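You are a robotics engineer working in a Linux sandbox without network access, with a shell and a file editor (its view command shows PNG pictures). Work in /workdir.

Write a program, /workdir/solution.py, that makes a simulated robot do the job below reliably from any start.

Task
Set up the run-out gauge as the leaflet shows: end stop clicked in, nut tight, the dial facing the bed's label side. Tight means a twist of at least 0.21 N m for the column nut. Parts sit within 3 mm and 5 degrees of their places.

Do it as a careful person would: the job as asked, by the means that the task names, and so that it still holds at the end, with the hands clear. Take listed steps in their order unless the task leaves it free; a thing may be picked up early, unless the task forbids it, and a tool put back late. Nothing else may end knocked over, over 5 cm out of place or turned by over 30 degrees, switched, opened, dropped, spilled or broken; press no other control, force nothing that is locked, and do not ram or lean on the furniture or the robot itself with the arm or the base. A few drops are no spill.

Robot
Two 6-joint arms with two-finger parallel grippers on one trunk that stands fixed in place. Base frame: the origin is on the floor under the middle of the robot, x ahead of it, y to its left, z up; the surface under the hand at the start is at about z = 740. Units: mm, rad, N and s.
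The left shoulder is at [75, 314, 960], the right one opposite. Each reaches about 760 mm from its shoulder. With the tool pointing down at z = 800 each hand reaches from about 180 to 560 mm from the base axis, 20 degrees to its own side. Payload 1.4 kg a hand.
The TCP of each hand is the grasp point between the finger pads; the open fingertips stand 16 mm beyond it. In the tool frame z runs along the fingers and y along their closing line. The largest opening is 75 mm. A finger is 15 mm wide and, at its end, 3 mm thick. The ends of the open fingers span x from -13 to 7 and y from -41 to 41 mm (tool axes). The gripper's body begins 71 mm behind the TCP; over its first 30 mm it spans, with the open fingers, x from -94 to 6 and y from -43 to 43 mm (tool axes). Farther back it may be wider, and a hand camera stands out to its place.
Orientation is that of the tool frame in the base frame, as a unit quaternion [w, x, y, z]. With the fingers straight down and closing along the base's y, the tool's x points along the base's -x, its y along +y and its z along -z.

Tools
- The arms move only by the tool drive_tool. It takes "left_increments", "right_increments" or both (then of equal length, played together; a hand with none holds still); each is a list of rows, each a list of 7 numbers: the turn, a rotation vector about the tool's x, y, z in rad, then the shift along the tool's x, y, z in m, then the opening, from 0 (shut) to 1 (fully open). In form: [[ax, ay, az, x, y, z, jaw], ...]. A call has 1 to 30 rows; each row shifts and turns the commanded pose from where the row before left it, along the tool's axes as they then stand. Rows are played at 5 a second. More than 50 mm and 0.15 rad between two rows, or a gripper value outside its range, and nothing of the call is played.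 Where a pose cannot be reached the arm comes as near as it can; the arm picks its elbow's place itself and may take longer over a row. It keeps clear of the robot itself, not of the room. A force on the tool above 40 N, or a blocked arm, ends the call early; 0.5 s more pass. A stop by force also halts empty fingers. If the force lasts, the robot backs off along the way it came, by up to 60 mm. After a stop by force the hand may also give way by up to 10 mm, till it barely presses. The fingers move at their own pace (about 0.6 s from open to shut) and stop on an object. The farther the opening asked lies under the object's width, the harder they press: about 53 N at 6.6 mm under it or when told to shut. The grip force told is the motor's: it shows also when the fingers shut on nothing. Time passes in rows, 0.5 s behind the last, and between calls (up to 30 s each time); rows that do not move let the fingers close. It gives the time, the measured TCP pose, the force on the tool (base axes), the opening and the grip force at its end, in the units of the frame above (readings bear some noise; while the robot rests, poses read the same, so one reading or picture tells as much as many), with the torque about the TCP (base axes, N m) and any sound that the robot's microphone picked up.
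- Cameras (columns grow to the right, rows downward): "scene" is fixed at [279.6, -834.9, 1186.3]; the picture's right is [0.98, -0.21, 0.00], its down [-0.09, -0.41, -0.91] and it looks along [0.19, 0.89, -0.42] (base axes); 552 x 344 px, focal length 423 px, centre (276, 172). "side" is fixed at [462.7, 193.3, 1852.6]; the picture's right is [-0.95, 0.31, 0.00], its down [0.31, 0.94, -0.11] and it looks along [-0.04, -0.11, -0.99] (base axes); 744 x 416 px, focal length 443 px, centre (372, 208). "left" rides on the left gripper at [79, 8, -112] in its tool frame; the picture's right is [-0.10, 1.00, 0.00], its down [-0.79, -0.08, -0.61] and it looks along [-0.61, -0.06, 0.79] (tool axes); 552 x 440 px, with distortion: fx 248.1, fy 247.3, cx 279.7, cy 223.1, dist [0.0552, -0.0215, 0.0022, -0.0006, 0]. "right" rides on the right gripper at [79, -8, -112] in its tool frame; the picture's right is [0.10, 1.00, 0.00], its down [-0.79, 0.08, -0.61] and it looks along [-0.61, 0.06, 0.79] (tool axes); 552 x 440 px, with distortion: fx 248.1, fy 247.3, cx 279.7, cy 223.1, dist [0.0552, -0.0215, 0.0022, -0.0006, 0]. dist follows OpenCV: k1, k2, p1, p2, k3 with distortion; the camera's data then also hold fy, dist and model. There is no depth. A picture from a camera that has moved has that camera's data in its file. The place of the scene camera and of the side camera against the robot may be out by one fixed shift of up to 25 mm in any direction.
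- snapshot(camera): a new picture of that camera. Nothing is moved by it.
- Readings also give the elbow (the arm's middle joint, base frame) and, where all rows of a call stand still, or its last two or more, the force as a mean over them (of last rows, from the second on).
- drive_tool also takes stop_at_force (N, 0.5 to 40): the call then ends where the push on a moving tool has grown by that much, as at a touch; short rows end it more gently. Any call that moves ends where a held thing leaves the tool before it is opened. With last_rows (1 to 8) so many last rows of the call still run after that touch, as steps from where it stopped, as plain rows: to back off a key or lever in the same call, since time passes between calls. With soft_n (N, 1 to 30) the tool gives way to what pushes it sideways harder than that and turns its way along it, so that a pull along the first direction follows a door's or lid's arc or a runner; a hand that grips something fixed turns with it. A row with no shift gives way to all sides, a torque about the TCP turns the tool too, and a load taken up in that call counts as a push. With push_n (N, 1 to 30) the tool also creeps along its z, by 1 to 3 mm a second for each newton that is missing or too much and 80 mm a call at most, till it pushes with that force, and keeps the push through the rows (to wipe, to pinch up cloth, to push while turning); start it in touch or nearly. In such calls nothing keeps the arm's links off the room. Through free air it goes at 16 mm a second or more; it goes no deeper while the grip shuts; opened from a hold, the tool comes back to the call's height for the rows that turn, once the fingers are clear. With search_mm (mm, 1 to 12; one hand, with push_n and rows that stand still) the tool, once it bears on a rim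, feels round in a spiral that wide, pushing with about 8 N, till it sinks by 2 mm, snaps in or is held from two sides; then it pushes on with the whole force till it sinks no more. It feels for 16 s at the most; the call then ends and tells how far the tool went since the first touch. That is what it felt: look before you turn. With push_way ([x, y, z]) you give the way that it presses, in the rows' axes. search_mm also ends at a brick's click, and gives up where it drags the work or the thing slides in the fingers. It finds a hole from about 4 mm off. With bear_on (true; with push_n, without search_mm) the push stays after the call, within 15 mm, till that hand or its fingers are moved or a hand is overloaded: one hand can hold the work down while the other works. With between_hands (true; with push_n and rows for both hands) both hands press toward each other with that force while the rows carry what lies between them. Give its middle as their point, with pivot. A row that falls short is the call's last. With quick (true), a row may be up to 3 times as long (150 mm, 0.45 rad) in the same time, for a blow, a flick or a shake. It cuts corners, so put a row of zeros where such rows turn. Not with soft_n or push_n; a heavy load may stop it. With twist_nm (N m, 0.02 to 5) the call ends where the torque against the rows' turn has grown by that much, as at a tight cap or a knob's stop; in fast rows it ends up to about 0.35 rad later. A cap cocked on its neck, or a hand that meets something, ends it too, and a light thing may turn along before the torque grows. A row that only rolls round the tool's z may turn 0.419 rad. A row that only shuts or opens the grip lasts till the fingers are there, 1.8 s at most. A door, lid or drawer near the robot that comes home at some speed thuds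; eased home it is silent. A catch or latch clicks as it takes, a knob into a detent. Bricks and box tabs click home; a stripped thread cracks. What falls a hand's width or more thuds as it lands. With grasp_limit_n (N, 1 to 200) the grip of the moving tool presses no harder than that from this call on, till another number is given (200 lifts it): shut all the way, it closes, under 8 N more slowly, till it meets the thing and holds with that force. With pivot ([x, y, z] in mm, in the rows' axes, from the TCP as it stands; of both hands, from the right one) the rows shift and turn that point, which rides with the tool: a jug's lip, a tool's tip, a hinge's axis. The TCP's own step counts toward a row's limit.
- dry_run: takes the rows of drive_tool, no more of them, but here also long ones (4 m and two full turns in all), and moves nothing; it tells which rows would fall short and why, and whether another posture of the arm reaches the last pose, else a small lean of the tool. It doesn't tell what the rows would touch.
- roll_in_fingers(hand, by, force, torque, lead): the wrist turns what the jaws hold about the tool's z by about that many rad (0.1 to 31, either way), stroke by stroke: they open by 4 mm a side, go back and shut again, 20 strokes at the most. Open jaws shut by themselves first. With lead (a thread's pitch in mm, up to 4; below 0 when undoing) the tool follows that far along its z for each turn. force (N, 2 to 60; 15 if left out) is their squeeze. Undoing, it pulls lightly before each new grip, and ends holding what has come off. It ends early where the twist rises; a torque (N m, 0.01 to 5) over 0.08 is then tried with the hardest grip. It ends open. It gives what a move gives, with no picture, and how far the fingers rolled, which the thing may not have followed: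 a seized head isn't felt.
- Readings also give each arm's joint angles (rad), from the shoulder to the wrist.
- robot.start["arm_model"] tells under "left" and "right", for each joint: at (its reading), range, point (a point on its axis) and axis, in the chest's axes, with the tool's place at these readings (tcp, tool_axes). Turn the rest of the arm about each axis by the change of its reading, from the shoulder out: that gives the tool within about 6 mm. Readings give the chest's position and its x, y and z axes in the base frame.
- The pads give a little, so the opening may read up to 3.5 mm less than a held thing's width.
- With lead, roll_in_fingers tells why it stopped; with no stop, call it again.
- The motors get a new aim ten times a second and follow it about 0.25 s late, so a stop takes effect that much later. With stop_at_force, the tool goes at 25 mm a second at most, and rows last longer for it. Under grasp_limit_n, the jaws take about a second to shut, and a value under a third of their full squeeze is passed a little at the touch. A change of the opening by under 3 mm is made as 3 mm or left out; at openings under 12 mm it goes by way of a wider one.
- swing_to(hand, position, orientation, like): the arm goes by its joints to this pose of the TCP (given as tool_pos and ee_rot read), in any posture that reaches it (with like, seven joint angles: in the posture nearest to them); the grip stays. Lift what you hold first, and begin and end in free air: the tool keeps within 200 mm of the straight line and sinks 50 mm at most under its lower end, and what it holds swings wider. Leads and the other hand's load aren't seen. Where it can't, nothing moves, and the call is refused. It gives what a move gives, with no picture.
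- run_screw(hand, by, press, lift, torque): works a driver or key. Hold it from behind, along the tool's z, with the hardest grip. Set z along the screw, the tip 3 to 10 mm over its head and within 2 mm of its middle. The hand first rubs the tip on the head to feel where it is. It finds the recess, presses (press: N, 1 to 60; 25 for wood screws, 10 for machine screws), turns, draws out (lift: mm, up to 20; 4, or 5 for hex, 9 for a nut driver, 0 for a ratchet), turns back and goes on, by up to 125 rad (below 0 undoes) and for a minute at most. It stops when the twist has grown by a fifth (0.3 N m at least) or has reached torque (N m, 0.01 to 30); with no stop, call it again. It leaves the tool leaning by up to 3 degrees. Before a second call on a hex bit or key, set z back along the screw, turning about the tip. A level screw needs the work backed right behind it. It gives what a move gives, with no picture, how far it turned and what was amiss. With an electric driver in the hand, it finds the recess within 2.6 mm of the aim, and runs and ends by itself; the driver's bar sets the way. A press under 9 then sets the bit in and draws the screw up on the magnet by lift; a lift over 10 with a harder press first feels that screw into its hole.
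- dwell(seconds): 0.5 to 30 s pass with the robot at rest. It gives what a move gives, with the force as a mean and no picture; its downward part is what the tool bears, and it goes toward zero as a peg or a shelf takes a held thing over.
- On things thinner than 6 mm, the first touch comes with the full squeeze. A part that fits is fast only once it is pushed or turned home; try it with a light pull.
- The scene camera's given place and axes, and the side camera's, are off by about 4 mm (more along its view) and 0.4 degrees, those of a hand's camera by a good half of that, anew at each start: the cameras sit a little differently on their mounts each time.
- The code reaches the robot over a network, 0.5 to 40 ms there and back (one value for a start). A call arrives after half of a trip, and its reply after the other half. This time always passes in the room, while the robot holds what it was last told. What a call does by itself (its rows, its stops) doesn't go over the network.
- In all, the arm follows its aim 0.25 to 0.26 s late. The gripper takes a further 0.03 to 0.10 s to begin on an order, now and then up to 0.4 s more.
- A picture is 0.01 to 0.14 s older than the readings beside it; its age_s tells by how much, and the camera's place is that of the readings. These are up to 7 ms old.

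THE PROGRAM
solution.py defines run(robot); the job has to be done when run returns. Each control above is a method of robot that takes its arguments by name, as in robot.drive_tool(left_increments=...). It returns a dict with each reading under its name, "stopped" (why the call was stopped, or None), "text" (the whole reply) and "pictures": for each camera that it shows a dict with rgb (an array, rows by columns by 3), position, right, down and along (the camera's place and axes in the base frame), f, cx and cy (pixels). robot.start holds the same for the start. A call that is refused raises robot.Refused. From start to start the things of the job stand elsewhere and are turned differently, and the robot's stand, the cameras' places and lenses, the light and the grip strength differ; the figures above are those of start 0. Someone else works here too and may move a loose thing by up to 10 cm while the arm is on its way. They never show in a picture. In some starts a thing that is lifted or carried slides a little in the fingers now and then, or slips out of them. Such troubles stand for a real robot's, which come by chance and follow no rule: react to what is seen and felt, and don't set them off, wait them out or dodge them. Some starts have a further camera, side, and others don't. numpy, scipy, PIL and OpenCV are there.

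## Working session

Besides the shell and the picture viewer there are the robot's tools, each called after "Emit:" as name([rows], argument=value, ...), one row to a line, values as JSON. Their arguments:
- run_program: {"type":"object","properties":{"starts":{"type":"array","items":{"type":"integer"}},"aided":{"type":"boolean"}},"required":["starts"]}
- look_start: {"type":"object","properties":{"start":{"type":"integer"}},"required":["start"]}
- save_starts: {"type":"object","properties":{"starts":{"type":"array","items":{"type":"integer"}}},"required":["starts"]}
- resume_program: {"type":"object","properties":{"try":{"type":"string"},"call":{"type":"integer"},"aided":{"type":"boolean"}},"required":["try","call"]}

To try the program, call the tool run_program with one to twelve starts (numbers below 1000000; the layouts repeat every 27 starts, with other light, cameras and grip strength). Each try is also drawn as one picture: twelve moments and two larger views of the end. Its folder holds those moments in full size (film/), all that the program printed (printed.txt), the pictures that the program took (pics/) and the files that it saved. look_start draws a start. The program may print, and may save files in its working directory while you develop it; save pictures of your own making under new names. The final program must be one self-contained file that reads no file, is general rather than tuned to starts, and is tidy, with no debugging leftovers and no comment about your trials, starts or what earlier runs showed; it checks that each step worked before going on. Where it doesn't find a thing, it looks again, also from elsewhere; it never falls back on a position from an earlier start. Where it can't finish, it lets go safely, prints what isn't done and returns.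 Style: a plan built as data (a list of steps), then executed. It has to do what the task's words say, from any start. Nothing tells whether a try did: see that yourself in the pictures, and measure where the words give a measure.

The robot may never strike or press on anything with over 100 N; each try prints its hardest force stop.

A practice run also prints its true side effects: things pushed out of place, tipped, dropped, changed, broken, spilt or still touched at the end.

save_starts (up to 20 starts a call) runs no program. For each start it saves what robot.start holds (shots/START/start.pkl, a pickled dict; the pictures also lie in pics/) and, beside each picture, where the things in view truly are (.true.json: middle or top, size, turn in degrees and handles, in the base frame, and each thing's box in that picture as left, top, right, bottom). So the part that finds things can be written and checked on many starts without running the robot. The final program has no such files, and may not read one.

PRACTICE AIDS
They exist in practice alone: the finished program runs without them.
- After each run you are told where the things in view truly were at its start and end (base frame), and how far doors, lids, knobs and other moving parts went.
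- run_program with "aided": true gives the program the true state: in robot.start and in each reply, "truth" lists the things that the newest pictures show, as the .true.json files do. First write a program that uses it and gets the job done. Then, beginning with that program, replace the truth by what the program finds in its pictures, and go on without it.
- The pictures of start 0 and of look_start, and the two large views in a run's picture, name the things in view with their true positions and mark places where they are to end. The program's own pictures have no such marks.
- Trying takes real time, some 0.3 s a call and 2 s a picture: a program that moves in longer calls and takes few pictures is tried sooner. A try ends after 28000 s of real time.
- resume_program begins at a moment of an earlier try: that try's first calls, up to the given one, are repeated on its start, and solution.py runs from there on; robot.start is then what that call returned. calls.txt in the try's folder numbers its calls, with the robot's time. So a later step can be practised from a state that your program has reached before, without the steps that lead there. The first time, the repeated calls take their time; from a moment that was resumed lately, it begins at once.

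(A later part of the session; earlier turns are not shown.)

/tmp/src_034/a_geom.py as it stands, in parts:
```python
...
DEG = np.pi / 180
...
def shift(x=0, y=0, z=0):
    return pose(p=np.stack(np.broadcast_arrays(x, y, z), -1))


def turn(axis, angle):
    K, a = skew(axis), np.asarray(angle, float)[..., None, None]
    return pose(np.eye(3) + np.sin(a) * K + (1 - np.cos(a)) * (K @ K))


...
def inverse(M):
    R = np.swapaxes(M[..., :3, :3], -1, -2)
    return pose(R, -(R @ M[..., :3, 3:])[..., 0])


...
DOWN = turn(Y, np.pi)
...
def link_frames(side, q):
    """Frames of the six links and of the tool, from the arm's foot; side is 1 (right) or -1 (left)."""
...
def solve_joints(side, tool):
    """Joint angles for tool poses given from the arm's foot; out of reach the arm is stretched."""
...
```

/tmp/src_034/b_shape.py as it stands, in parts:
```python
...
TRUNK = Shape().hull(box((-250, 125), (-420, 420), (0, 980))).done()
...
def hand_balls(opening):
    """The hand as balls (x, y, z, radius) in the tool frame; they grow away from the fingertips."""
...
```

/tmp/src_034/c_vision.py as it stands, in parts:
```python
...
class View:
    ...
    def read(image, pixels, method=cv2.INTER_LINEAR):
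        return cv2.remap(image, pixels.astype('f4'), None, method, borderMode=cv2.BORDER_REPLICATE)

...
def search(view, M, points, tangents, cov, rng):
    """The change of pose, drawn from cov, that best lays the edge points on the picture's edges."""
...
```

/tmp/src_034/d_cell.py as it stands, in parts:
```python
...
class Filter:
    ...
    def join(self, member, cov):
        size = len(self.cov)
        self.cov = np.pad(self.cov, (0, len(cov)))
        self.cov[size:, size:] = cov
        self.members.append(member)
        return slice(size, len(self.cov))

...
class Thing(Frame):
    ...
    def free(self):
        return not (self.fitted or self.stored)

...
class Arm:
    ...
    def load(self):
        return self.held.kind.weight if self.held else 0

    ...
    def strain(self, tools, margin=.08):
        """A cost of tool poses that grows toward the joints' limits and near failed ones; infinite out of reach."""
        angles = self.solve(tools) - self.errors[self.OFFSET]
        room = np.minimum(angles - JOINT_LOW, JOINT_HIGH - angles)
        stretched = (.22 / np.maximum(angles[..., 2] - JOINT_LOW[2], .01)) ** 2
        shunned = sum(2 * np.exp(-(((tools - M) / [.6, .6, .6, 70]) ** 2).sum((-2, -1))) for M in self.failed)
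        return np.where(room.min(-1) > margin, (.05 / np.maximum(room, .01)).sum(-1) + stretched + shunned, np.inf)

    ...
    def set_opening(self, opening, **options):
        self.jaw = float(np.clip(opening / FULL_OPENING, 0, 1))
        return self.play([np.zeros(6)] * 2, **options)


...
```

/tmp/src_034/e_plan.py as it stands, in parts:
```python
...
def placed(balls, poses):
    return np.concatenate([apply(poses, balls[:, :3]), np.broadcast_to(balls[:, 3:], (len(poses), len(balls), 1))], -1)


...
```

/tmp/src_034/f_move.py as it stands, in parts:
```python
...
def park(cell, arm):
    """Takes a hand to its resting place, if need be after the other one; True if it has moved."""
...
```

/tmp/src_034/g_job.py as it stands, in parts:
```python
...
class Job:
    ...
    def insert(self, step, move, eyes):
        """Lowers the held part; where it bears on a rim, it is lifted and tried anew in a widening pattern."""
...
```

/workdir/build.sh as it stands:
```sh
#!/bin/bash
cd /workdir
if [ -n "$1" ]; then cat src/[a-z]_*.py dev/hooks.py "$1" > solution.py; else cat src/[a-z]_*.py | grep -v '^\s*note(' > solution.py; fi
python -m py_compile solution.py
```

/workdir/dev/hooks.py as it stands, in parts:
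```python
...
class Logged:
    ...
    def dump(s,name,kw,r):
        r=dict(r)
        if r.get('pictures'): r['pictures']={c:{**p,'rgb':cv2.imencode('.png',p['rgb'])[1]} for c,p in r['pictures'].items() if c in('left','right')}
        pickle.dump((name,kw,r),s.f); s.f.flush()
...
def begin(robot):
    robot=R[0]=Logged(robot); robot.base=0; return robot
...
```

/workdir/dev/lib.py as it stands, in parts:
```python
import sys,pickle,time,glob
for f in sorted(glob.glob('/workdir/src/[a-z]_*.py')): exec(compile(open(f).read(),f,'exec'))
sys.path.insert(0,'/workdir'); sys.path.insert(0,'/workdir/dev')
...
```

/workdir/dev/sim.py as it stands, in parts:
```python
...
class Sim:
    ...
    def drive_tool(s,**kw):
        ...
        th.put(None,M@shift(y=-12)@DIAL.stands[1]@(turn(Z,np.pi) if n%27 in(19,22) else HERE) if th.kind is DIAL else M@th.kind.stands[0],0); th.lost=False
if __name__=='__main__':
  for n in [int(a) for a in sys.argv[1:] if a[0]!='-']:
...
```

```bash
cd /workdir && cat src/e_plan.py
```

```text
# ------------------------------------------------------------------------------------------- planning

ROOM = 25.   # a clearance beyond this is as good as any
POST = Shape(9).rod(110, 0, 150).done()


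def placed(balls, poses):
    return np.concatenate([apply(poses, balls[:, :3]), np.broadcast_to(balls[:, 3:], (len(poses), len(balls), 1))], -1)


def skin_balls(shape, step, radius):
    return np.pad(shape.skin(step), ((0, 0), (0, 1)), constant_values=radius)


def gaps(balls, solids):
    """The least gap between each set of balls and the solids."""
    least = np.full(len(balls), ROOM)
    low, high = balls[..., :3].min(1), balls[..., :3].max(1)
    for shape, M in solids:
        corners = apply(M, np.array(box(*zip(shape.low, shape.high))))
        sets = np.flatnonzero(((low < corners.max(0) + ROOM) & (high > corners.min(0) - ROOM)).all(1))
        points = apply(inverse(M), balls[sets, :, :3])
        k, i = np.nonzero(((points > shape.low - ROOM) & (points < shape.high + ROOM)).all(-1))
        for part in np.array_split(np.arange(len(k)), len(k) // 20000 + 1) if len(k) else ():
            np.minimum.at(least, sets[k[part]], shape.gap(points[k[part], i[part]]) - balls[sets[k[part]], i[part], 3])
    return least


def clearance(cell, arm, balls, ignore=(), other=False):
    """The least gap from each set of balls to the table, the things, the unseen surroundings and the robot."""
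    if not len(balls):
        return np.zeros(0)
    solids = [(t.shape, t.pose) for t in cell.things if t.known and t not in ignore and t is not arm.held]
    solids += [(TRUNK, HERE), *((POST, a.foot) for a in cell.arms), *(cell.other(arm).solids() if other else ())]
    height = balls[..., 2] - TABLE
    outside = (balls[..., :2] @ cell.fence[:, :2].T + cell.fence[:, 2]).max(-1, initial=-1e3)
    free = np.minimum(height - cell.floor, np.maximum(75 + height / 4 - outside, height - 310)) - balls[..., 3]
    return np.minimum(free.min(1), gaps(balls, solids))


def hand_clearance(cell, arm, tools, opening, ignore=()):
    return np.concatenate([clearance(cell, arm, placed(hand_balls(opening), some), ignore)
                           for some in np.array_split(tools, len(tools) // 600 + 1)])


def link_balls(frames):
    return np.concatenate([placed(skin_balls(LINKS[k], 40, 8), frames[k]) for k in (2, 3)], 1)


def way_clearance(cell, arm, joints, ignore=()):
    """The clearance of the whole arm, with what it holds, at each set of joint angles."""
    frames = arm.frames_at(joints)
    balls = [placed(hand_balls(round(arm.opening)), frames[-1]), link_balls(frames)]
    if arm.held:
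        balls.append(placed(skin_balls(arm.held.shape, 8, 0), frames[-1] @ arm.held.local))
    return clearance(cell, arm, np.concatenate(balls, 1), ignore, True)


def joint_line(arm, a, b, step):
    """Joint angles from a (left out) to b, so many that the hand moves by step at most from one to the next."""
    tools = link_frames(arm.side, np.linspace(a, b, 9))[-1]
    length = 8 * max(max(distance, 260 * angle) for distance, angle in map(apart, tools, tools[1:]))
    return np.linspace(a, b, int(max(length, 220 * np.abs(b - a).max()) / step) + 2)[1:]


def find_way(cell, arm, tool, room=18):
    """Corners of a way through joint space to a tool pose, with so much room except near its ends; or None."""
    ends = np.array([arm.joints, arm.solve(tool)])
    tools = arm.frames_at(ends)[-1]
    end_room = way_clearance(cell, arm, ends)
    if end_room[1] < 2 or np.isinf(arm.strain(tool, .02)):
        return None

    @lru_cache(None)
    def is_free(a, b):
        joints = joint_line(arm, np.array(a), np.array(b), 16)
        points = arm.frames_at(joints)[-1][:, :3, 3]
        need = end_room - 2 + .15 * np.maximum(np.linalg.norm(points[:, None] - tools[:, :3, 3], axis=-1) - 35, 0)
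        return (way_clearance(cell, arm, joints) > np.minimum(need.min(1), room)).all()

    def exits(M):
        inward = unit((arm.foot[:3, 3] - M[:3, 3]) * [1, 1, 0])
        poses = np.array([pose(p=up * Z + near * inward) @ M @ shift(z=-back) for up, near, back in (
            (50, 0, 0), (0, 0, 70), (60, 20, 50), (130, 30, 0), (110, 110, 0), (180, 90, 0), (20, 90, 40))])
        return [()] + [(tuple(q),) for q in arm.solve(poses[np.isfinite(arm.strain(poses))])]

    rest = arm.solve(shift(45, arm.side * 90) @ rest_pose(arm))
    middles = [(), (tuple(rest),)] + [(tuple(np.clip(q, JOINT_LOW + .2, JOINT_HIGH - .2)),) for q in
                                      (ends.mean(0) + rest) / 2 + cell.rng.normal(0, .3, (6, 6))]
    first, last = [(tuple(q),) for q in ends]
    leave = [a for a in exits(tools[0]) if not a or is_free(*first, *a)]
    arrive = [b for b in exits(tools[1]) if not b or is_free(*b, *last)]
    ways = [first + a + middle + b + last for a, middle, b in product(leave, middles, arrive)]
    for way in sorted(ways, key=lambda way: np.linalg.norm(np.diff(way, axis=0), axis=1).sum() + .15 * len(way)):
        if all(is_free(a, b) for a, b in zip(way, way[1:])):
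            return np.array(way)
    return None


def rest_pose(arm):
    return shift(230, -arm.side * 400, 990) @ turn(Y, -15 * DEG) @ DOWN


SIGHT = np.array([-np.sin(18 * DEG), 0, np.cos(18 * DEG)])   # where the camera's view is free, tool axes
ATTITUDES = combine(spins(Z, 18), turn(Y, np.arange(0, -80, -12) * DEG), DOWN, turn(Z, np.arange(-75, 76, 25) * DEG))


def viewpoints(cell, arm, target, distance, liking, keep_off):
    """Free tool poses whose camera looks at a point, best first; liking gives a cost by line of sight."""
    sights, tools, costs = ATTITUDES[:, :3, :3] @ SIGHT, [], []
    for scale, cost in ((1, 0), (1.25, .5), (1.6, 1.2)):
        tools.append(pose(p=target - sights * distance * scale) @ ATTITUDES @ pose(p=-arm.camera.local[:3, 3]))
        moved = np.linalg.norm(arm.solve(tools[-1]) - arm.joints, axis=1)
        costs.append(cost + liking(sights) + .5 * arm.strain(tools[-1]) + .15 * moved)
    tools, costs = np.concatenate(tools), np.concatenate(costs)
    order = np.argsort(costs)[:min(400, np.isfinite(costs).sum())]
    for batch in np.array_split(order, len(order) // 25 + 1) if len(order) else ():
        room = gaps(placed(hand_balls(round(arm.opening)), tools[batch]), keep_off)
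        yield from tools[batch[np.minimum(room, way_clearance(cell, arm, arm.solve(tools[batch]))) > 18]]


def pressing_pose(cell, thing):
    """The arm, and the pose of its shut fingers on a thing's top, that press down with the least give."""
    attitudes = combine(spins(Z, 18), turn(Y, np.arange(0, -45, -4) * DEG), DOWN)
    corners = TIP + np.clip(-40 * attitudes[:, 2, :1], -4, 4) * X
    tools = pose(p=(thing.pose @ shift(z=thing.shape.high[2]))[:3, 3]) @ attitudes @ pose(p=-corners)
    choices = []
    for arm in cell.arms:
        near = tools[np.isfinite(arm.strain(tools) + arm.strain(shift(z=40) @ tools))]
        for tool in near[hand_clearance(cell, arm, near, 0, [thing]) > 8]:
            choices.append((100 * np.linalg.norm(arm.give(arm.solve(tool))) + .3 * arm.strain(tool), arm, tool))
    if not choices:
        raise Trouble(f'no hand can press on the {thing.kind.name}')
    _, arm, tool = min(choices, key=lambda choice: choice[0])
    return arm, inverse(thing.pose) @ tool


@dataclass
class Move:
    """What to do next with a part: a grip on it (in its frame), and where it is to be first."""
    what: str   # 'pick', 'nudge', 'fit', 'set down', 'hand over' or 'turn'
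    cost: float
    arm: Arm = None
    tool: np.ndarray = None
    width: float = 0
    place: np.ndarray = None   # in the room, or for a fit in the frame of the goal
    thing: Thing = None        # what a nudge moves


class Route:
    """The cheapest way to get a part to its goal: in one grip, or with set-downs or a hand-over."""
    SET_DOWN, HAND_OVER = 2.5, 4.
    IN_THE_AIR = combine(shift((340, 410, 410), (0, -70, 70), (940, 970, 970)),
                         pose(Rotation.random(700, random_state=1).as_matrix()))

    def __init__(self, cell, thing, goal, depth):
        self.cell, self.thing, self.kind, self.depth = cell, thing, thing.kind, depth
        self.goals = goal @ self.kind.symmetry
        self.to_go = {arm: self.stance(arm, self.goals, self.kind.tools, self.kind.widths, depth).min(1)
                      + self.kind.costs for arm in cell.arms}
        self.stations = None

    def stance(self, arm, places, tools, widths, depth):
        """Costs of gripping or letting go, by grip and by the part's place."""
        tools = (places[None] @ tools[:, None]).reshape(-1, 4, 4)
        widths, cost = np.repeat(widths, len(places)), arm.strain(tools)
        low = apply(tools, np.array([[7, 0, 16], [-94, 0, -38], [89, 0, -104]]))[..., 2].min(1) < TABLE
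        cost[low | (tools[:, 2, 2] > .2)] = np.inf
        k = np.flatnonzero(np.isfinite(cost))
        cost[k] += .3 * (arm.strain(shift(z=depth + 15) @ tools[k]) + arm.strain(tools[k] @ shift(z=-50)))
        cost[k] += (np.arccos(np.clip(-tools[k, 2, 2], -1, 1)) / (45 * DEG)) ** 2
        for width in np.unique(widths):
            k, room = np.flatnonzero(np.isfinite(cost) & (widths == width)), ROOM
            for opening, back in ((opening_for(width), 0), (width, 0), (opening_for(width), 30)):
                backed = tools[k] @ shift(z=-back)
                room = np.minimum(room, hand_clearance(self.cell, arm, backed, opening, [self.thing]))
                cost[k[room < 1.2]] = np.inf
                k, room = k[room >= 1.2], room[room >= 1.2]
            cost[k] += 2 / room
            for back in (0, 30):
                links = link_balls(arm.frames_at(arm.solve(tools[k] @ shift(z=-back))))
                cost[k[clearance(self.cell, arm, links, [self.thing]) < 6]] = np.inf
        return cost.reshape(-1, len(places))

    def free_spots(self):
        """A few places on the table, among the things, with the most room round them."""
        x, y = np.meshgrid(np.arange(220, 620, 12), np.arange(-420, 520, 12))
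        spots = np.c_[x.ravel(), y.ravel(), np.full(x.size, TABLE + 6)]
        room = np.minimum(85, 45 + self.kind.shape.radius - (spots[:, :2] @ self.cell.field[:, :2].T
                                                             + self.cell.field[:, 2]).max(1) * 2)
        for other in self.cell.things:
            if other.known and other is not self.thing:
                room = np.minimum(room, other.shape.gap(apply(inverse(other.pose), spots)))
        worth = room + 15 * (room > self.kind.shape.radius + 8)
        chosen = [np.argmax(worth - .12 * np.abs(np.linalg.norm(spots[:, :2] - arm.foot[:2, 3], axis=1) - reach))
                  for arm, reach in product(self.cell.arms, (290, 420))]
        return spots[np.unique(chosen)] * [1, 1, 0]

    def on_the_table(self, rests):
        """The part at the free spots, turned every way in which it has room."""
        rests = [pose(p=-self.kind.middle(M) * [1, 1, 0]) @ M for M in rests]
        places = combine(pose(p=self.free_spots()), spins(Z, 18), rests)
        return places[self.room_round(self.thing, places) > 8]

    def room_round(self, thing, places):
        others = [(t.shape, t.pose) for t in self.cell.things if t.known and t is not thing]
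        return gaps(placed(skin_balls(thing.shape, 8, 0), places), others)

    def add_stations(self):
        """Lets the cost to go of every grip profit from setting the part down and taking it anew."""
        kind, self.stations = self.kind, self.on_the_table(self.kind.stands)
        if len(self.stations):
            at = {arm: self.stance(arm, self.stations, kind.tools, kind.widths, 5) + .3 * kind.costs[:, None]
                  for arm in self.cell.arms}
            for _ in range(2):
                self.from_station = np.min([(at[arm] + self.to_go[arm][:, None]).min(0) for arm in at], 0)
                for arm in at:
                    self.to_go[arm] = np.minimum(self.to_go[arm], self.SET_DOWN + (at[arm] + self.from_station).min(1))

    def hand_overs(self, giver, tools, widths):
        """For each of the giver's grips, the best hand-over."""
        taker, kind = self.cell.other(giver), self.kind
        best = np.argsort(self.to_go[taker])[:max(12, 160 // len(kind.symmetry))]
        best = best[np.isfinite(self.to_go[taker][best])]
        if not len(best):
            return [Move('hand over', np.inf)] * len(tools)
        takes, grips = combine(kind.symmetry, kind.tools[best]), np.tile(best, len(kind.symmetry))
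        places = self.IN_THE_AIR @ pose(p=-kind.shape.centre)
        take_cost = np.array([taker.strain(places @ take) for take in takes]) + self.to_go[taker][grips, None]
        moves = []
        for tool, width in zip(tools, widths):
            cost = take_cost + giver.strain(places @ tool)
            room = np.zeros(len(takes))
            for wide in np.unique(kind.widths[grips]):
                k = np.flatnonzero((kind.widths[grips] == wide) & np.isfinite(cost.min(1)))
                if len(k):
                    room[k] = np.min([gaps(placed(hand_balls(a), takes[k]), hand_solids(tool, b)) for a, b in (
                        (opening_for(wide), width), (wide, opening_for(width)), (wide, width))], 0)
            cost += np.where(room > 4, 10 / np.maximum(room, 4), np.inf)[:, None] + self.HAND_OVER
            moves.append(Move('hand over', np.inf))
            for k, s in zip(*np.unravel_index(np.argsort(cost, None)[:15], cost.shape)):
                if np.isfinite(cost[k, s]) and self.can_meet(giver, places[s] @ tool, places[s] @ takes[k]):
                    moves[-1] = Move('hand over', cost[k, s], taker, takes[k], kind.widths[grips[k]], places[s])
                    break
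        return moves

    def can_meet(self, giver, give, take):
        """Whether both arms have room at these poses and can back off from them."""
        for arm, tool, facing in ((giver, give, take), (self.cell.other(giver), take, give)):
            tools, other = tool @ shift(z=(0, -70)), self.cell.other(arm)
            if not np.isfinite(arm.strain(tools)).all():
                return False
            links, hand = link_balls(arm.frames_at(arm.solve(tools))), placed(hand_balls(FULL_OPENING), tools)
            if min(gaps(links, other.solids(other.solve(facing))).min(),
                   clearance(self.cell, arm, np.concatenate([links, hand], 1), [self.thing]).min()) < 20:
                return False
        return True

    def pick(self):
        """The grip to begin with."""
        kind, places, moves = self.kind, self.thing.pose @ self.kind.symmetry, []
        lift = self.depth if self.thing.parent else 5
        cost = {arm: self.stance(arm, places, kind.tools, kind.widths, lift) + .5 * kind.costs[:, None]
                for arm in self.cell.arms}

        def move(arm, grip, to_go):
            return Move('pick', cost[arm][grip].min() + to_go, arm,
                        kind.symmetry[cost[arm][grip].argmin()] @ kind.tools[grip], kind.widths[grip])

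        def best():
            for arm in cost:
                grip = np.argmin(cost[arm].min(1) + self.to_go[arm])
                moves.append(move(arm, grip, self.to_go[arm][grip]))
            return min(moves, key=lambda m: m.cost)

        if best().cost > self.SET_DOWN + 3.5:
            self.add_stations()
        if best().cost > self.HAND_OVER + 5:
            for arm in cost:
                grips = np.argsort(cost[arm].min(1))[:np.isfinite(cost[arm].min(1)).sum()]
                grips = np.r_[grips[:24], grips[24::len(grips) // 32 + 1]]
                for grip, over in zip(grips, self.hand_overs(arm, kind.tools[grips], kind.widths[grips])):
                    moves.append(move(arm, grip, over.cost))
        if np.isinf(best().cost):
            moves.append(self.odd_grip(self.thing.pose, lift))
        if np.isinf(best().cost):
            moves += self.make_room()
        return best()

    def odd_grip(self, place, lift):
        """The best of many finer and shallower grips, for a part that lies where no usual grip can be had."""
        kind, moves = self.kind, [Move('pick', np.inf)]
        tools = combine(kind.twins[:2], kind.tools, pose(p=PAD), turn(Y, np.arange(3) * 2.5 * DEG), pose(p=-PAD))
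        widths = np.resize(np.repeat(kind.widths, 3), len(tools))
        places = combine(shift(z=(2.5, 5)), place, kind.symmetry)
        for arm in self.cell.arms:
            cost = self.stance(arm, places, tools, widths, lift) + .1 * (places[:, 2, 3] - place[2, 3])
            for k, s in zip(*np.unravel_index(np.argsort(cost, None)[:np.isfinite(cost).sum()], cost.shape)):
                if kind.admits(tool := inverse(place) @ places[s] @ tools[k], widths[k]):
                    moves.append(Move('pick', cost[k, s], arm, tool, widths[k]))
                    break
        return min(moves, key=lambda m: m.cost)

    def nudges(self, thing, places, touch):
        """Pushes with the shut fingers that take a thing to each of the places; it stands at the third."""
        cell, tilts, rolls = self.cell, np.arange(0, 61, 3) * DEG, np.arange(-90, 91, 30) * DEG
        arm = min(cell.arms, key=lambda arm: apart(arm.foot, thing.pose @ touch)[0])
        outward = turn(Z, np.arctan2(*(thing.pose @ touch - arm.foot)[1::-1, 3]))
        attitudes = outward @ turn(Y, -tilts) @ DOWN @ turn(Z, rolls)[:, None] @ pose(p=-TIP)
        paths, worst = [], 0   # by roll
        for k, place in enumerate(places):
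            tools = pose(p=(place @ touch)[:3, 3]) @ attitudes
            cost = arm.strain(tools) + 2 * tilts + np.where(np.isinf(worst), np.inf, 0)[..., None]
            room = hand_clearance(cell, arm, tools[np.isfinite(cost)], 0, [thing] if k else [])
            cost[np.isfinite(cost)] += np.where(room > 2, 4 / np.maximum(room, 2), np.inf)
            paths.append(tools[np.arange(len(rolls)), cost.argmin(1)])
            worst = np.maximum(worst, cost.min(1))
            if np.isinf(worst.min()) or (k > 2 and self.room_round(thing, shift(z=4) @ places[[k]])[0] < -1):
                return
            if k > 3:
                path = inverse(thing.pose) @ np.array(paths)[:, worst.argmin()]
                yield Move('nudge', .3 * worst.min(), arm, path, place=place, thing=thing)

    def pushes(self, thing, sides):
        """Nudges that swing a long thing by an end, and straight ones from so many sides."""
        skin = apply(thing.pose, thing.shape.skin(3))
        long = np.linalg.eigh(np.cov(skin[:, :2].T))[1][:, 1]
        end = .85 * np.ptp(skin[:, :2] @ long) / 2
        lines = list(product((90, 270), (-end, end) if end > 24 else ()))   # each a direction and an offset
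        lines += product((0, 180), (-3.5, 3.5) if sides > 4 else ())
        lines += product(np.linspace(0, 360, sides, False), [0])
        for angle, offset in lines:
            frame = pose(p=thing.middle) @ turn(Z, np.arctan2(*long[::-1]) + angle * DEG)
            strip = apply(shift(y=-offset) @ inverse(frame), skin)
            x, _, z = strip[np.abs(strip[:, 1]) < 7].T
            face = z[x < x.min() + 3]
            touch = inverse(thing.pose) @ frame @ shift(x.min() - 4, offset, face.min() + .6 * np.ptp(face))
            swings = abs(offset) > 24
            travel = np.r_[-8, -4, np.arange(0, 39 if thing is not self.thing else 115 if swings else 58, 9.5)]
            steps = shift(y=-offset) @ turn(Z, -travel / offset / 2) @ shift(y=offset) if swings else shift(travel)
            places = shift(z=10 * (travel < -4)) @ frame @ steps @ inverse(frame) @ thing.pose
            yield from list(self.nudges(thing, places, touch))[::-2 if swings and thing is self.thing else -9]

    def after(self, move, outlook):
        """A nudge with the cost that the outlook from its end adds."""
        home, move.thing.local = move.thing.local, move.place
        cost = outlook()
        move.thing.local = home
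        return replace(move, cost=move.cost + cost)

    def make_room(self):
        """Nudges of the part, or of an emptied store beside it, after which (or after one more) a hand can grip it."""
        things, part = self.cell.things, self.thing

        def grip():
            return self.odd_grip(part.pose, 5).cost

        def swing_and_grip():
            return min((self.after(move, grip).cost for move in self.pushes(part, 0)), default=np.inf)

        firsts = [] if part.parent else list(self.pushes(part, 24 if part.shape.radius < 60 else 8))
        for store in things:
            if store.kind in (RACK, REST, HOLDER) and not store.nudged and apart(store.pose, part.pose)[0] < 200:
                firsts += [] if any(t.parent is store for t in things) else self.pushes(store, 4)
        moves = [move for move in (self.after(first, grip) for first in firsts) if np.isfinite(move.cost)]
        if not (moves or part.parent):
            seconds = (self.after(first, swing_and_grip) for first in firsts)
            moves = list(islice((move for move in seconds if np.isfinite(move.cost)), 8))
        return moves

    def strokes(self):
        """The grip that can turn the part furthest about its upright axis, and its lowest and highest angle."""
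        best, step = (Move('turn', np.inf), 0, 0), 5 * DEG
        for arm in self.cell.arms:
            costs = self.stance(arm, self.goals[0] @ spins(Z, 72), self.kind.tools, self.kind.widths, self.depth)
            for tool, width, cost in zip(self.kind.tools, self.kind.widths, np.tile(costs, 2)):
                for first, count in product(np.flatnonzero(np.isfinite(cost[:72])), range(7, 37, 2)):
                    total = cost[first:first + count + 1].max() + 60 / count
                    if total < best[0].cost:
                        best = Move('turn', total, arm, tool, width), first * step, (first + count) * step
        return best

    def put_aside(self, arm):
        """A place on the table where the arm can leave the part, as it would lie if it can."""
        kind, tool = self.kind, inverse(self.thing.local)[None]
        for rest in (*kind.stands, *kind.falls, kind.resting(pose(self.thing.pose[:3, :3]))):
            places = combine(self.on_the_table([rest]), kind.symmetry[::max(1, len(kind.symmetry) // 24)])
            cost = self.stance(arm, shift(z=2.5) @ places, tool, np.array([arm.width]), 5)[0] if len(places) else np.inf
            if np.isfinite(cost).any():
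                return Move('set down', cost.min(), arm, place=places[cost.argmin()])
        raise Trouble(f'there is no place to leave the {kind.name}')

    def carry(self, arm, width):
        """Where to take the part from the grip that the arm has on it."""
        tool, widths = inverse(self.thing.local)[None], np.array([width])
        cost = self.stance(arm, self.goals, tool, widths, self.depth)[0]
        moves = [Move('fit', cost.min(), arm, place=self.kind.symmetry[cost.argmin()])]
        if moves[0].cost > self.SET_DOWN + 4:
            if self.stations is None:
                self.add_stations()
            if len(self.stations):
                places = combine(self.stations, self.kind.symmetry[:2])
                cost = self.stance(arm, places, tool, widths, 5)[0] + self.SET_DOWN
                cost += np.repeat(self.from_station, len(places) // len(self.stations))
                moves.append(Move('set down', cost.min(), arm, place=places[cost.argmin()]))
        if min(m.cost for m in moves) > self.HAND_OVER + 4:
            moves += self.hand_overs(arm, tool, widths)
        best = min(moves, key=lambda m: m.cost)
        return best if np.isfinite(best.cost) else self.put_aside(arm)
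```

```bash
cd /workdir && python - <<'E'
import glob,json,re,numpy as np
np.set_printoptions(precision=2,suppress=True,linewidth=200)
for s,calls in ((214,(440,444,455,456,459)),(212,(314,318))):
    d=f'runs/034_start{s}'
    L=[l.split() for l in open(d+'/calls.txt')]
    snaps=[int(l[0]) for l in L if l[-1]=='snapshot']
    P=sorted(glob.glob(d+'/pics/*.png'))
    P=[p for p in P if not p.split('/')[-1].startswith('000')]
    print(s,len(snaps),len(P))
    for c in calls:
        p=P[snaps.index(c)]; j=json.load(open(p.replace('.png','.json')))
        print(c,p,{k:j[k] for k in j if k in('position','along','right')})
E
```

```text
214 245 245
440 runs/034_start214/pics/487_left.png {'position': [168.8, -149.4, 881.9], 'right': [-0.3202, 0.9458, 0.0546], 'along': [0.7205, 0.2805, -0.6342]}
444 runs/034_start214/pics/491_left.png {'position': [172.3, -147.9, 870.4], 'right': [-0.3239, 0.9449, 0.0483], 'along': [0.7204, 0.2794, -0.6348]}
455 runs/034_start214/pics/503_left.png {'position': [170.0, -150.0, 882.7], 'right': [-0.3198, 0.9464, 0.0464], 'along': [0.7224, 0.2752, -0.6344]}
456 runs/034_start214/pics/504_left.png {'position': [170.0, -150.0, 882.7], 'right': [-0.3197, 0.9464, 0.0464], 'along': [0.7224, 0.2751, -0.6344]}
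459 runs/034_start214/pics/507_left.png {'position': [174.4, -147.4, 869.6], 'right': [-0.321, 0.946, 0.0458], 'along': [0.7214, 0.2756, -0.6353]}
212 223 223
314 runs/034_start212/pics/355_left.png {'position': [230.3, 309.6, 935.2], 'right': [0.9774, -0.1933, -0.0867], 'along': [-0.1746, -0.5031, -0.8463]}
318 runs/034_start212/pics/359_left.png {'position': [230.1, 310.2, 934.5], 'right': [0.9772, -0.1936, -0.0868], 'along': [-0.175, -0.5033, -0.8462]}
```

```bash
cd /workdir && python - <<'E'
import cv2,numpy as np,glob
A=[cv2.imread(p) for p in ['runs/034_start214/pics/491_left.png','runs/034_start212/pics/359_left.png']]
cv2.imwrite('v/t.png',np.hstack(A))
E
ls runs/034_start212/pics | sed -n '1,1000p' | grep png | awk -F_ '$1>=345 && $1<=375' | tr '\n' ' '; sed -n 300,335p runs/034_start212/calls.txt | tr '\n' ';'; sed -n 1,161p src/a_geom.py | sed -n 85,161p
```

```text
348_right.png 349_left.png 355_left.png 359_left.png 367_left.png 369_left.png 371_left.png 375_left.png 300 444.2 s drive_tool;301 446.8 s drive_tool;302 449.5 s drive_tool;303 452.1 s drive_tool;304 454.6 s drive_tool;305 455.8 s drive_tool;306 456.9 s drive_tool;307 458.5 s drive_tool;308 458.5 s snapshot;309 458.8 s snapshot;310 466.1 s drive_tool;311 467.4 s drive_tool;312 468.6 s drive_tool;313 475.1 s drive_tool;314 475.1 s snapshot;315 476.0 s drive_tool;316 476.8 s drive_tool;317 477.5 s drive_tool;318 477.5 s snapshot;319 478.4 s drive_tool;320 479.1 s swing_to;321 480.1 s drive_tool;322 481.0 s drive_tool;323 482.6 s drive_tool;324 489.2 s drive_tool;325 490.0 s drive_tool;326 490.0 s snapshot;327 492.1 s drive_tool;328 492.2 s snapshot;329 493.4 s drive_tool;330 493.5 s snapshot;331 494.8 s drive_tool;332 495.5 s drive_tool;333 496.2 s drive_tool;334 496.3 s snapshot;335 497.5 s drive_tool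;def adjoint(M):
    R = M[:3, :3]
    return np.block([[R, skew(M[:3, 3]) @ R], [np.zeros((3, 3)), R]])


def apart(A, B):
    """Distance and angle between two poses."""
    x = to_vector(inverse(A) @ B)
    return np.linalg.norm(x[:3]), np.linalg.norm(x[3:])


def between(A, B, count):
    """Poses on the straight way from A (left out) to B."""
    x = to_vector(inverse(A) @ B)
    return np.array([A @ from_vector(x * k / count) for k in range(1, count + 1)])


def spread(*sd):
    """Covariance of a pose from deviations in mm (three) and degrees (three)."""
    return np.diag((np.array(sd) * [1, 1, 1, DEG, DEG, DEG]) ** 2)


# ----------------------------------------------------------------------------------------- kinematics

DOWN = turn(Y, np.pi)
WRIST = np.array([-44, 0, -166.3, 1])
UPPER_ARM, FOREARM, FOREARM_BEND = 264, np.hypot(245, 60), np.arctan2(60, 245)
JOINT_LOW = np.array([-2.58, -1.53, 0.52, -1.53, 0.04, -2.05])
JOINT_HIGH = np.array([3.01, 2.05, 2.86, 1.53, 3.10, 2.05])


def link_frames(side, q):
    """Frames of the six links and of the tool, from the arm's foot; side is 1 (right) or -1 (left)."""
    q = np.moveaxis(q, -1, 0)
    steps = [turn(Z, side * q[0]), shift(20) @ turn(Y, q[1]), shift(z=UPPER_ARM) @ turn(Y, q[2] - np.pi / 2),
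             shift(245, 0, 60) @ turn(Y, q[3] - np.pi / 2), shift(z=-74) @ turn(X, side * (np.pi / 2 - q[4])),
             turn(Z, -side * q[5]), shift(WRIST[0], 0, WRIST[2]) @ DOWN]
    frames = steps[:1]
    for step in steps[1:]:
        frames.append(frames[-1] @ step)
    return frames


def solve_joints(side, tool):
    """Joint angles for tool poses given from the arm's foot; out of reach the arm is stretched."""
    w = tool @ WRIST
    heading = np.arctan2(w[..., 1], w[..., 0])
    E = turn(Z, -heading) @ tool @ DOWN
    pitch = np.arctan2(E[..., 0, 2], E[..., 2, 2])
    r, z = np.hypot(w[..., 0], w[..., 1]) - 20 + 74 * np.sin(pitch), w[..., 2] + 74 * np.cos(pitch)
    bend = np.arccos(np.clip((r * r + z * z - UPPER_ARM ** 2 - FOREARM ** 2) / (2 * UPPER_ARM * FOREARM), -1, 1))
    shoulder = np.arctan2(r, z) - np.arctan2(FOREARM * np.sin(bend), UPPER_ARM + FOREARM * np.cos(bend))
    elbow = bend + FOREARM_BEND
    return np.stack([side * heading, shoulder, elbow, pitch - shoulder - elbow + np.pi,
                     np.pi / 2 + side * np.arcsin(np.clip(E[..., 1, 2], -1, 1)),
                     -side * np.arctan2(E[..., 1, 0], E[..., 1, 1])], -1)


def joint_axes(side, frames):
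    """The joints' axes as twists, one a column."""
    axes = [side * frames[0][:3, 2], *(F[:3, 1] for F in frames[1:4]), -side * frames[4][:3, 0],
            -side * frames[5][:3, 2]]
    return np.vstack([np.cross([F[:3, 3] for F in frames[:6]], axes).T, np.transpose(axes)])


LINK_MASSES = ((1, 1.3, (0, 0, 132)), (2, 1., (125, 0, 55)), (3, .45, (0, 0, -55)), (4, .4, (0, 0, -35)),
               (6, .7, (-40, 0, -90)))


def gravity_torques(side, q):
    frames = link_frames(side, q)
    axes, torques = joint_axes(side, frames), np.zeros(6)
    for link, mass, centre in LINK_MASSES:
        weight, at = -Z * mass * 9.81, (frames[link] @ [*centre, 1])[:3]
        torques[:link + 1] += (np.r_[weight, np.cross(at, weight)] @ axes)[:link + 1] / 1000
    return torques
```

View /workdir/v/t.png

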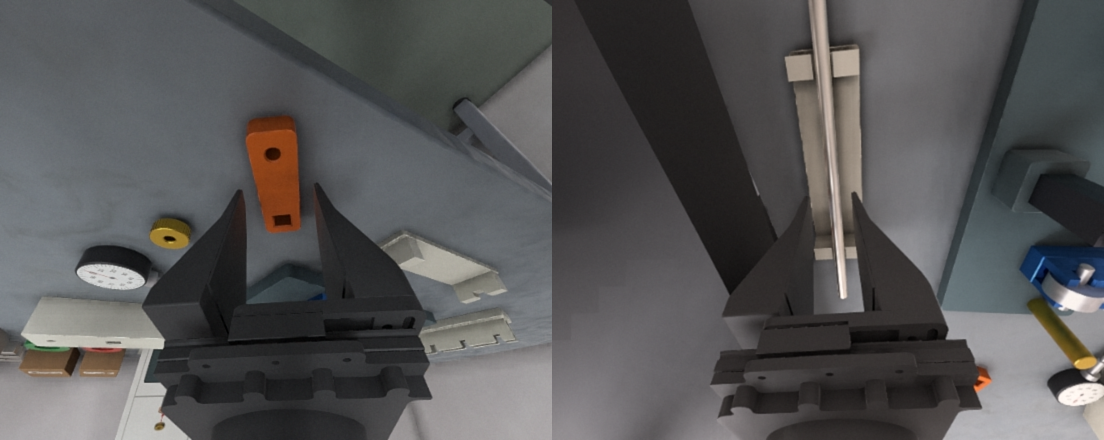

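```bash
cd /workdir && grep -n "TRUNK" src/*.py | head -3; cat > solution.py <<'E'
import numpy as np
def words(r): return ' | '.join(l for l in r['text'].split('\n') if not l.startswith(('left','right','chest','time','stops so')))[:400]
def run(robot):
    r=robot.drive_tool(left_increments=[[0,0,0,0,0,0,.4]]*2)
    print(r['left_tool_pos'],r['left_ee_rot'],r['left_contact_force'],r['left_joint angles'],r['left_elbow'],r['right_tool_pos'])
    print('DRY',robot.dry_run(left_increments=[[0,0,0,0,0,.005,.4]]*8)['text'][:400])
    for k in range(4):
        r=robot.drive_tool(left_increments=[[0,0,0,0,0,.005,.4]]*2)
        print(r['left_tool_pos'],r['left_contact_force'],r['stopped'],words(r))
E
```

```text
src/b_shape.py:187:TRUNK = Shape().hull(box((-250, 125), (-420, 420), (0, 980))).done()
src/e_plan.py:35:    solids += [(TRUNK, HERE), *((POST, a.foot) for a in cell.arms), *(cell.other(arm).solids() if other else ())]
```

Emit:
resume_program(try="034_start212", call=313)

```text
start 212: the program ran to its end; ended at 479 s after 6 calls; force stops 0; side effects: none; picture: runs/035_start212/film.png
truly, at the start (base frame, mm): gauge bed middle [378.0, 225.0, 763.0], turned 80.0 degrees; roller stand middle [302.0, 537.0, 760.0], turned 69.0 degrees; roller stand middle [209.0, 509.0, 760.0], turned -156.0 degrees; steel roller middle [277.0, 441.0, 775.0], turned -87.0 degrees; steel roller middle [323.0, 444.0, 775.0], turned -87.0 degrees; steel roller middle [369.0, 446.0, 775.0], turned -87.0 degrees; steel roller middle [415.0, 449.0, 775.0], turned -87.0 degrees; square column middle [523.0, -89.0, 808.0], turned -82.0 degrees; test bar middle [209.0, 252.0, 764.0], turned -95.0 degrees; dial arm middle [327.0, -75.0, 747.0], turned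 -33.0 degrees; small dial indicator middle [471.0, -55.0, 749.0], turned 167.0 degrees; brass end stop middle [515.0, -28.0, 805.0], turned -82.0 degrees; column nut middle [269.0, 5.0, 747.0], turned 121.0 degrees; nylon bar rest middle [209.0, 252.0, 753.0], turned -95.0 degrees; nylon roller holder middle [346.0, 445.0, 760.0], turned -87.0 degrees; nylon gauge holder middle [523.0, -89.0, 761.0], turned -82.0 degrees
truly, at the end (base frame, mm): gauge bed middle [378.0, 225.0, 763.0], turned 80.0 degrees; roller stand middle [412.0, 295.0, 778.0], turned 80.0 degrees; roller stand middle [387.0, 147.0, 778.0], turned 80.0 degrees; steel roller middle [371.0, 150.0, 793.0], turned -100.0 degrees; steel roller middle [403.0, 145.0, 793.0], turned -100.0 degrees; steel roller middle [396.0, 298.0, 793.0], turned -100.0 degrees; steel roller middle [428.0, 293.0, 793.0], turned -100.0 degrees; square column middle [342.0, 231.0, 812.0], turned -9.0 degrees; test bar middle [209.0, 252.0, 764.0], turned -95.0 degrees; dial arm middle [327.0, -75.0, 747.0], turned -33.0 degrees; small dial indicator middle [471.0, -55.0, 749.0], turned 167.0 degrees; brass end stop middle [378.0, 94.0, 781.0], turned -88.0 degrees; column nut middle [269.0, 5.0, 747.0], turned 121.0 degrees; nylon bar rest middle [209.0, 252.0, 753.0], turned -95.0 degrees; long spacer middle [316.0, -380.0, 751.0], turned -86.0 degrees; nylon roller holder middle [346.0, 445.0, 760.0], turned -87.0 degrees
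[207.5, 246.3, 815.7] [-0.066, 0.742, 0.667, 0.015] [0.2, 0.1, -0.1] [0.649, 0.002, 0.0, 2.576, 0.688, 1.625, -1.023] [76.0, 287.9, 1223.9] [236.5, -405.0, 988.6]
DRY left hand would fall short: row 1, 2, 3, 4, 5, 6, 7, 8 (row 1: the arm would meet the robot's body; short by 4.0 mm and 0.0 rad; no clear posture reaches the last pose from here; it does with the tool turned by [0.035, 0.262, 0.035] rad about the base axes)
[207.5, 246.3, 815.7] [0.3, 0.2, 0.3] None 
[207.5, 246.3, 815.7] [0.0, -0.8, 0.6] None 
[207.5, 246.3, 815.7] [0.2, -0.7, 0.0] None 
[207.5, 246.3, 815.7] [0.4, 0.5, 0.9] None
```

```bash
cd /workdir
cat > dev/r12.py <<'E'
@guarded
def run(robot):
    raw=robot
    job=Job(begin(robot)); cell=job.cell; rng=np.random.default_rng(1); out=[]
    for arm in cell.arms: arm.set_opening(30)
    for arm in cell.arms: park(cell,arm)
    for arm in cell.arms:
        n=0
        here=link_frames(arm.side,arm.angles)[-1]
        while n<350:
            A=turn(Z,rng.uniform(-np.pi,np.pi))@turn(Y,-rng.uniform(0,50)*DEG)@DOWN@turn(Z,rng.uniform(-np.pi,np.pi))
            T=shift(300,rng.uniform(-560,560),rng.uniform(745,1000))@A
            b=placed(hand_balls(30),T[None])[0]
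            T=shift(215-(b[:,0]-b[:,3]).min())@T
            path=shift(-4.*np.arange(28))@T
            ok=np.isfinite(arm.strain(path,.05))
            if not ok[:20].all(): continue
            m=28 if ok.all() else int(np.argmin(ok))
            P=np.array([here,*(inverse(arm.foot)@path[:m])])
            mid=link_frames(arm.side,(arm.angles+solve_joints(arm.side,P[1]))/2)[-1]
            P=np.array([P[0],mid,*P[1:]])
            rows=[[*map(float,x[3:]),*map(float,x[:3]/1000),arm.jaw] for x in map(to_vector,inverse(P[:-1])@P[1:])]
            try: text=raw.dry_run(**{arm.name+'_increments':rows})['text']
            except raw.Refused as e: text='REFUSED '+str(e)
            out.append((arm.name,arm.foot,path[:m],text)); n+=1
    pickle.dump(out,open('guard.pkl','wb'))
    print(len(out))
E
./build.sh dev/r12.py; sed -n 170,205p src/b_shape.py
```

```text
    inner = ((-5.9, 14), (-14.75, 6), (-21.6, -2), (-40, -26))
    shape.wire([(7, side * y, z) for y, z in outer], X)
    shape.wire([(x, side * (16 - z) * .03, z) for x, z in inner], -side * Y)
    return shape.wire([(5, 0, 16), (-2, 0, 16)], -side * Y).done()


def box(*sides):
    return list(product(*sides))


FINGERS = {side: finger_shape(side) for side in (1, -1)}
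PALM = Shape(9).hull(box((-95, 7), (-50, 50), (-78, -52))).rod(58, -200, -78, x=-44).done()
CAMERA = Shape().block(25, 42, -21, 0, frame=shift(79, 0, -112) @ turn(Y, -37.5 * DEG)).hull(
    box((-16, 80), (-12, 12), (-126, -110))).done()
LINKS = {1: Shape().hull(box((-38, 38), (-42, 42), (-35, 300))).done(),
         2: Shape().hull(box((-35, 35), (-38, 38), (-35, 35)) + box((30, 280), (-36, 36), (28, 95))).done(),
         3: Shape().hull(box((-45, 62), (-36, 36), (-105, 0))).done()}
TRUNK = Shape().hull(box((-250, 125), (-420, 420), (0, 980))).done()


def opening_for(width):
    return min(width + 16, FULL_OPENING)


@lru_cache(None)
def hand_balls(opening):
    """The hand as balls (x, y, z, radius) in the tool frame; they grow away from the fingertips."""
    parts = [PALM.skin(20), CAMERA.skin(12)]
    for side, finger in FINGERS.items():
        fine, coarse = finger.skin(5), finger.skin(13)
        parts.append(np.r_[fine[fine[:, 2] > -2], coarse[coarse[:, 2] <= -2]] + side * opening / 2 * Y)
    points = np.vstack(parts)
    return np.c_[points, np.clip(-.1 * points[:, 2], 0, 4)]


# ------------------------------------------------------------------------------------------ the parts
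```

Emit:
run_program(starts=[212])

```text
start 212: the program ran to its end; ended at 32 s after 704 calls; force stops 0; side effects: none; picture: runs/036_start212/film.png
truly, at the start (base frame, mm): gauge bed middle [378.0, 225.0, 763.0], turned 80.0 degrees; roller stand middle [302.0, 537.0, 760.0], turned 69.0 degrees; roller stand middle [209.0, 509.0, 760.0], turned -156.0 degrees; steel roller middle [277.0, 441.0, 775.0], turned -87.0 degrees; steel roller middle [323.0, 444.0, 775.0], turned -87.0 degrees; steel roller middle [369.0, 446.0, 775.0], turned -87.0 degrees; steel roller middle [415.0, 449.0, 775.0], turned -87.0 degrees; square column middle [523.0, -89.0, 808.0], turned -82.0 degrees; test bar middle [209.0, 252.0, 764.0], turned -95.0 degrees; dial arm middle [327.0, -75.0, 747.0], turned -33.0 degrees; small dial indicator middle [471.0, -55.0, 749.0], turned 167.0 degrees; brass end stop middle [515.0, -28.0, 805.0], turned -82.0 degrees; column nut middle [269.0, 5.0, 747.0], turned 121.0 degrees; nylon bar rest middle [209.0, 252.0, 753.0], turned -95.0 degrees; nylon roller holder middle [346.0, 445.0, 760.0], turned -87.0 degrees; nylon gauge holder middle [523.0, -89.0, 761.0], turned -82.0 degrees
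truly, at the end (base frame, mm): gauge bed middle [378.0, 225.0, 763.0], turned 80.0 degrees; roller stand middle [302.0, 537.0, 760.0], turned 69.0 degrees; roller stand middle [209.0, 509.0, 760.0], turned -156.0 degrees; steel roller middle [277.0, 441.0, 775.0], turned -87.0 degrees; steel roller middle [323.0, 444.0, 775.0], turned -87.0 degrees; steel roller middle [369.0, 446.0, 775.0], turned -87.0 degrees; steel roller middle [415.0, 449.0, 775.0], turned -87.0 degrees; square column middle [523.0, -89.0, 808.0], turned -82.0 degrees; test bar middle [209.0, 252.0, 764.0], turned -95.0 degrees; dial arm middle [327.0, -75.0, 747.0], turned -33.0 degrees; small dial indicator middle [471.0, -55.0, 749.0], turned 167.0 degrees; brass end stop middle [515.0, -28.0, 805.0], turned -82.0 degrees; column nut middle [269.0, 5.0, 747.0], turned 121.0 degrees; long spacer middle [316.0, -380.0, 751.0], turned -86.0 degrees; long spacer middle [321.0, -450.0, 751.0], turned -86.0 degrees; nylon roller holder middle [346.0, 445.0, 760.0], turned -87.0 degrees
700
```

```bash
cd /workdir && ./build.sh && cat > dev/gd.py <<'E'
import pickle,re,collections,glob
exec(''.join(open(f).read() for f in sorted(glob.glob('/workdir/src/[a-z]_*.py'))))
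np.set_printoptions(precision=1,suppress=True,linewidth=200)
G=pickle.load(open('/workdir/runs/036_start212/guard.pkl','rb'))
D=[]
for name,foot,path,text in G:
    m=re.search(r'fall short: rows? ([\d, ]+)',text)
    rows=[int(x) for x in re.findall(r'\d+',m.group(1))] if m else []
    why=re.search(r'\(row \d+: ([^;]+);',text)
    D.append((name,foot,path,rows,why.group(1) if why else text[:40]))
if __name__=='__main__':
    print(collections.Counter((d[4],min(d[3][0],4) if d[3] else 0) for d in D)); print(G[0][1][:3,3],G[-1][1][:3,3])
    im=np.full((600,1300,3),255,np.uint8)
    for name,foot,path,rows,why in D:
        if rows and rows[0]<=2: continue
        k=rows[0]-2 if rows else len(path)-1
        b=placed(hand_balls(30),path[[k]])[0]; p=b[b[:,0].argmin()]
        cv2.putText(im,'%d'%p[0],(int(650-p[1]),int((1130-p[2])*1.5)),0,.38,(0,0,200) if rows else (0,150,0),1)
    for z in range(750,1130,50): cv2.putText(im,str(z),(0,int((1130-z)*1.5)),0,.4,(0,0,0),1)
    for y in range(-500,600,100): cv2.putText(im,str(y),(650-y,595),0,.4,(0,0,0),1)
    cv2.imwrite('/workdir/v/t.png',im)
E
python dev/gd.py
```

```text
Counter({('every row is in reach', 0): 480, ("the arm would meet the robot's body", 4): 220})
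[ 59.9 300.  960. ] [  59.9 -300.   960. ]
```

View /workdir/v/t.png

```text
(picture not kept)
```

```bash
cd /workdir && md5sum solution.py && cat > dev/gd2.py <<'E'
import sys; sys.path.insert(0,'/workdir/dev')
from gd import *
from scipy.optimize import minimize
hit=[];free=[]
for name,foot,path,rows,why in D:
    if rows and rows[0]<=2: continue
    if rows:
        k=rows[0]-2; hit.append(placed(hand_balls(30),(shift(2)@path[k])[None])[0][:,:3])
    else: free.append(placed(hand_balls(30),path[[-1]])[0][:,:3])
hit=np.array(hit);free=np.array(free)
def gap(P,p):
    x,y,z0,z1=p
    d=np.stack([P[...,0]-x,np.abs(P[...,1])-y,np.maximum(z0-P[...,2],P[...,2]-z1)],-1)
    return (np.linalg.norm(np.maximum(d,0),axis=-1)+np.minimum(d.max(-1),0)).min(1)
for m in (0,5,10,20):
    f=lambda p: np.sum(np.log1p(((gap(hit,p)-m)/5)**2))+np.sum(np.log1p((np.minimum(gap(free,p)-m,0)/5)**2))
    r=minimize(f,[150,420,780,850],method='Nelder-Mead',options=dict(initial_simplex=[150,420,780,850]+np.r_[np.zeros((1,4)),10*np.eye(4)]))
    g=gap(hit,r.x); print(m,r.x,round(r.fun),np.percentile(g,[1,5,25,50,75,90,95,99]),np.percentile(gap(free,r.x),[0,1,5]))
p=r.x; g=gap(hit,p)
for k in np.flatnonzero(g>30): print(round(g[k]),hit[k][hit[k][:,0].argmin()], 'post r %.0f'%np.min([np.hypot(hit[k][:,0]-60,np.abs(hit[k][:,1])-300)]), hit[k][np.hypot(hit[k][:,0]-60,np.abs(hit[k][:,1])-300).argmin()])
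E
python dev/gd2.py
```

```text
4937677ffb9d3569e9b3556f51a4d06c  solution.py
0 [156.9 417.7 783.5 855.2] 150 [-12.1  -7.9  -3.9   0.1   4.1   6.7   8.1  71.1] [-2.4  2.1  7.9]
5 [150.6 416.2 787.4 855.1] 159 [-5.8 -2.8  1.7  5.  10.4 12.4 14.4 72.3] [ 0.   3.9 12.1]
10 [145.9 415.9 791.7 851.1] 167 [-1.1  1.5  6.5 10.5 15.1 17.8 19.1 76.6] [ 6.1  8.7 17.2]
20 [136.4 410.6 797.3 844.7] 175 [ 8.1  9.9 16.4 20.6 24.7 28.6 29.4 83.9] [13.8 18.  25.9]
30 [113.  -41.5 955.3] post r 194 [178.6 146.4 913.2]
31 [ 117.  -155.5  906.3] post r 152 [ 129.1 -164.7  893.6]
32 [141.  447.5 812.8] post r 129 [173.7 361.7 951.8]
44 [ 121.  -119.9  932.5] post r 156 [ 188.8 -212.6  864.2]
120 [117.  320.5 981.4] post r 61 [117.  320.5 981.4]
81 [113.  278.4 971.6] post r 57 [113.  278.4 971.6]
85 [121.  274.9 934. ] post r 66 [121.  274.9 934. ]
40 [ 117.  -288.5  989.2] post r 58 [ 117.8 -297.7  984.2]
116 [ 113.  -272.1  977.1] post r 60 [ 113.  -272.1  977.1]
```

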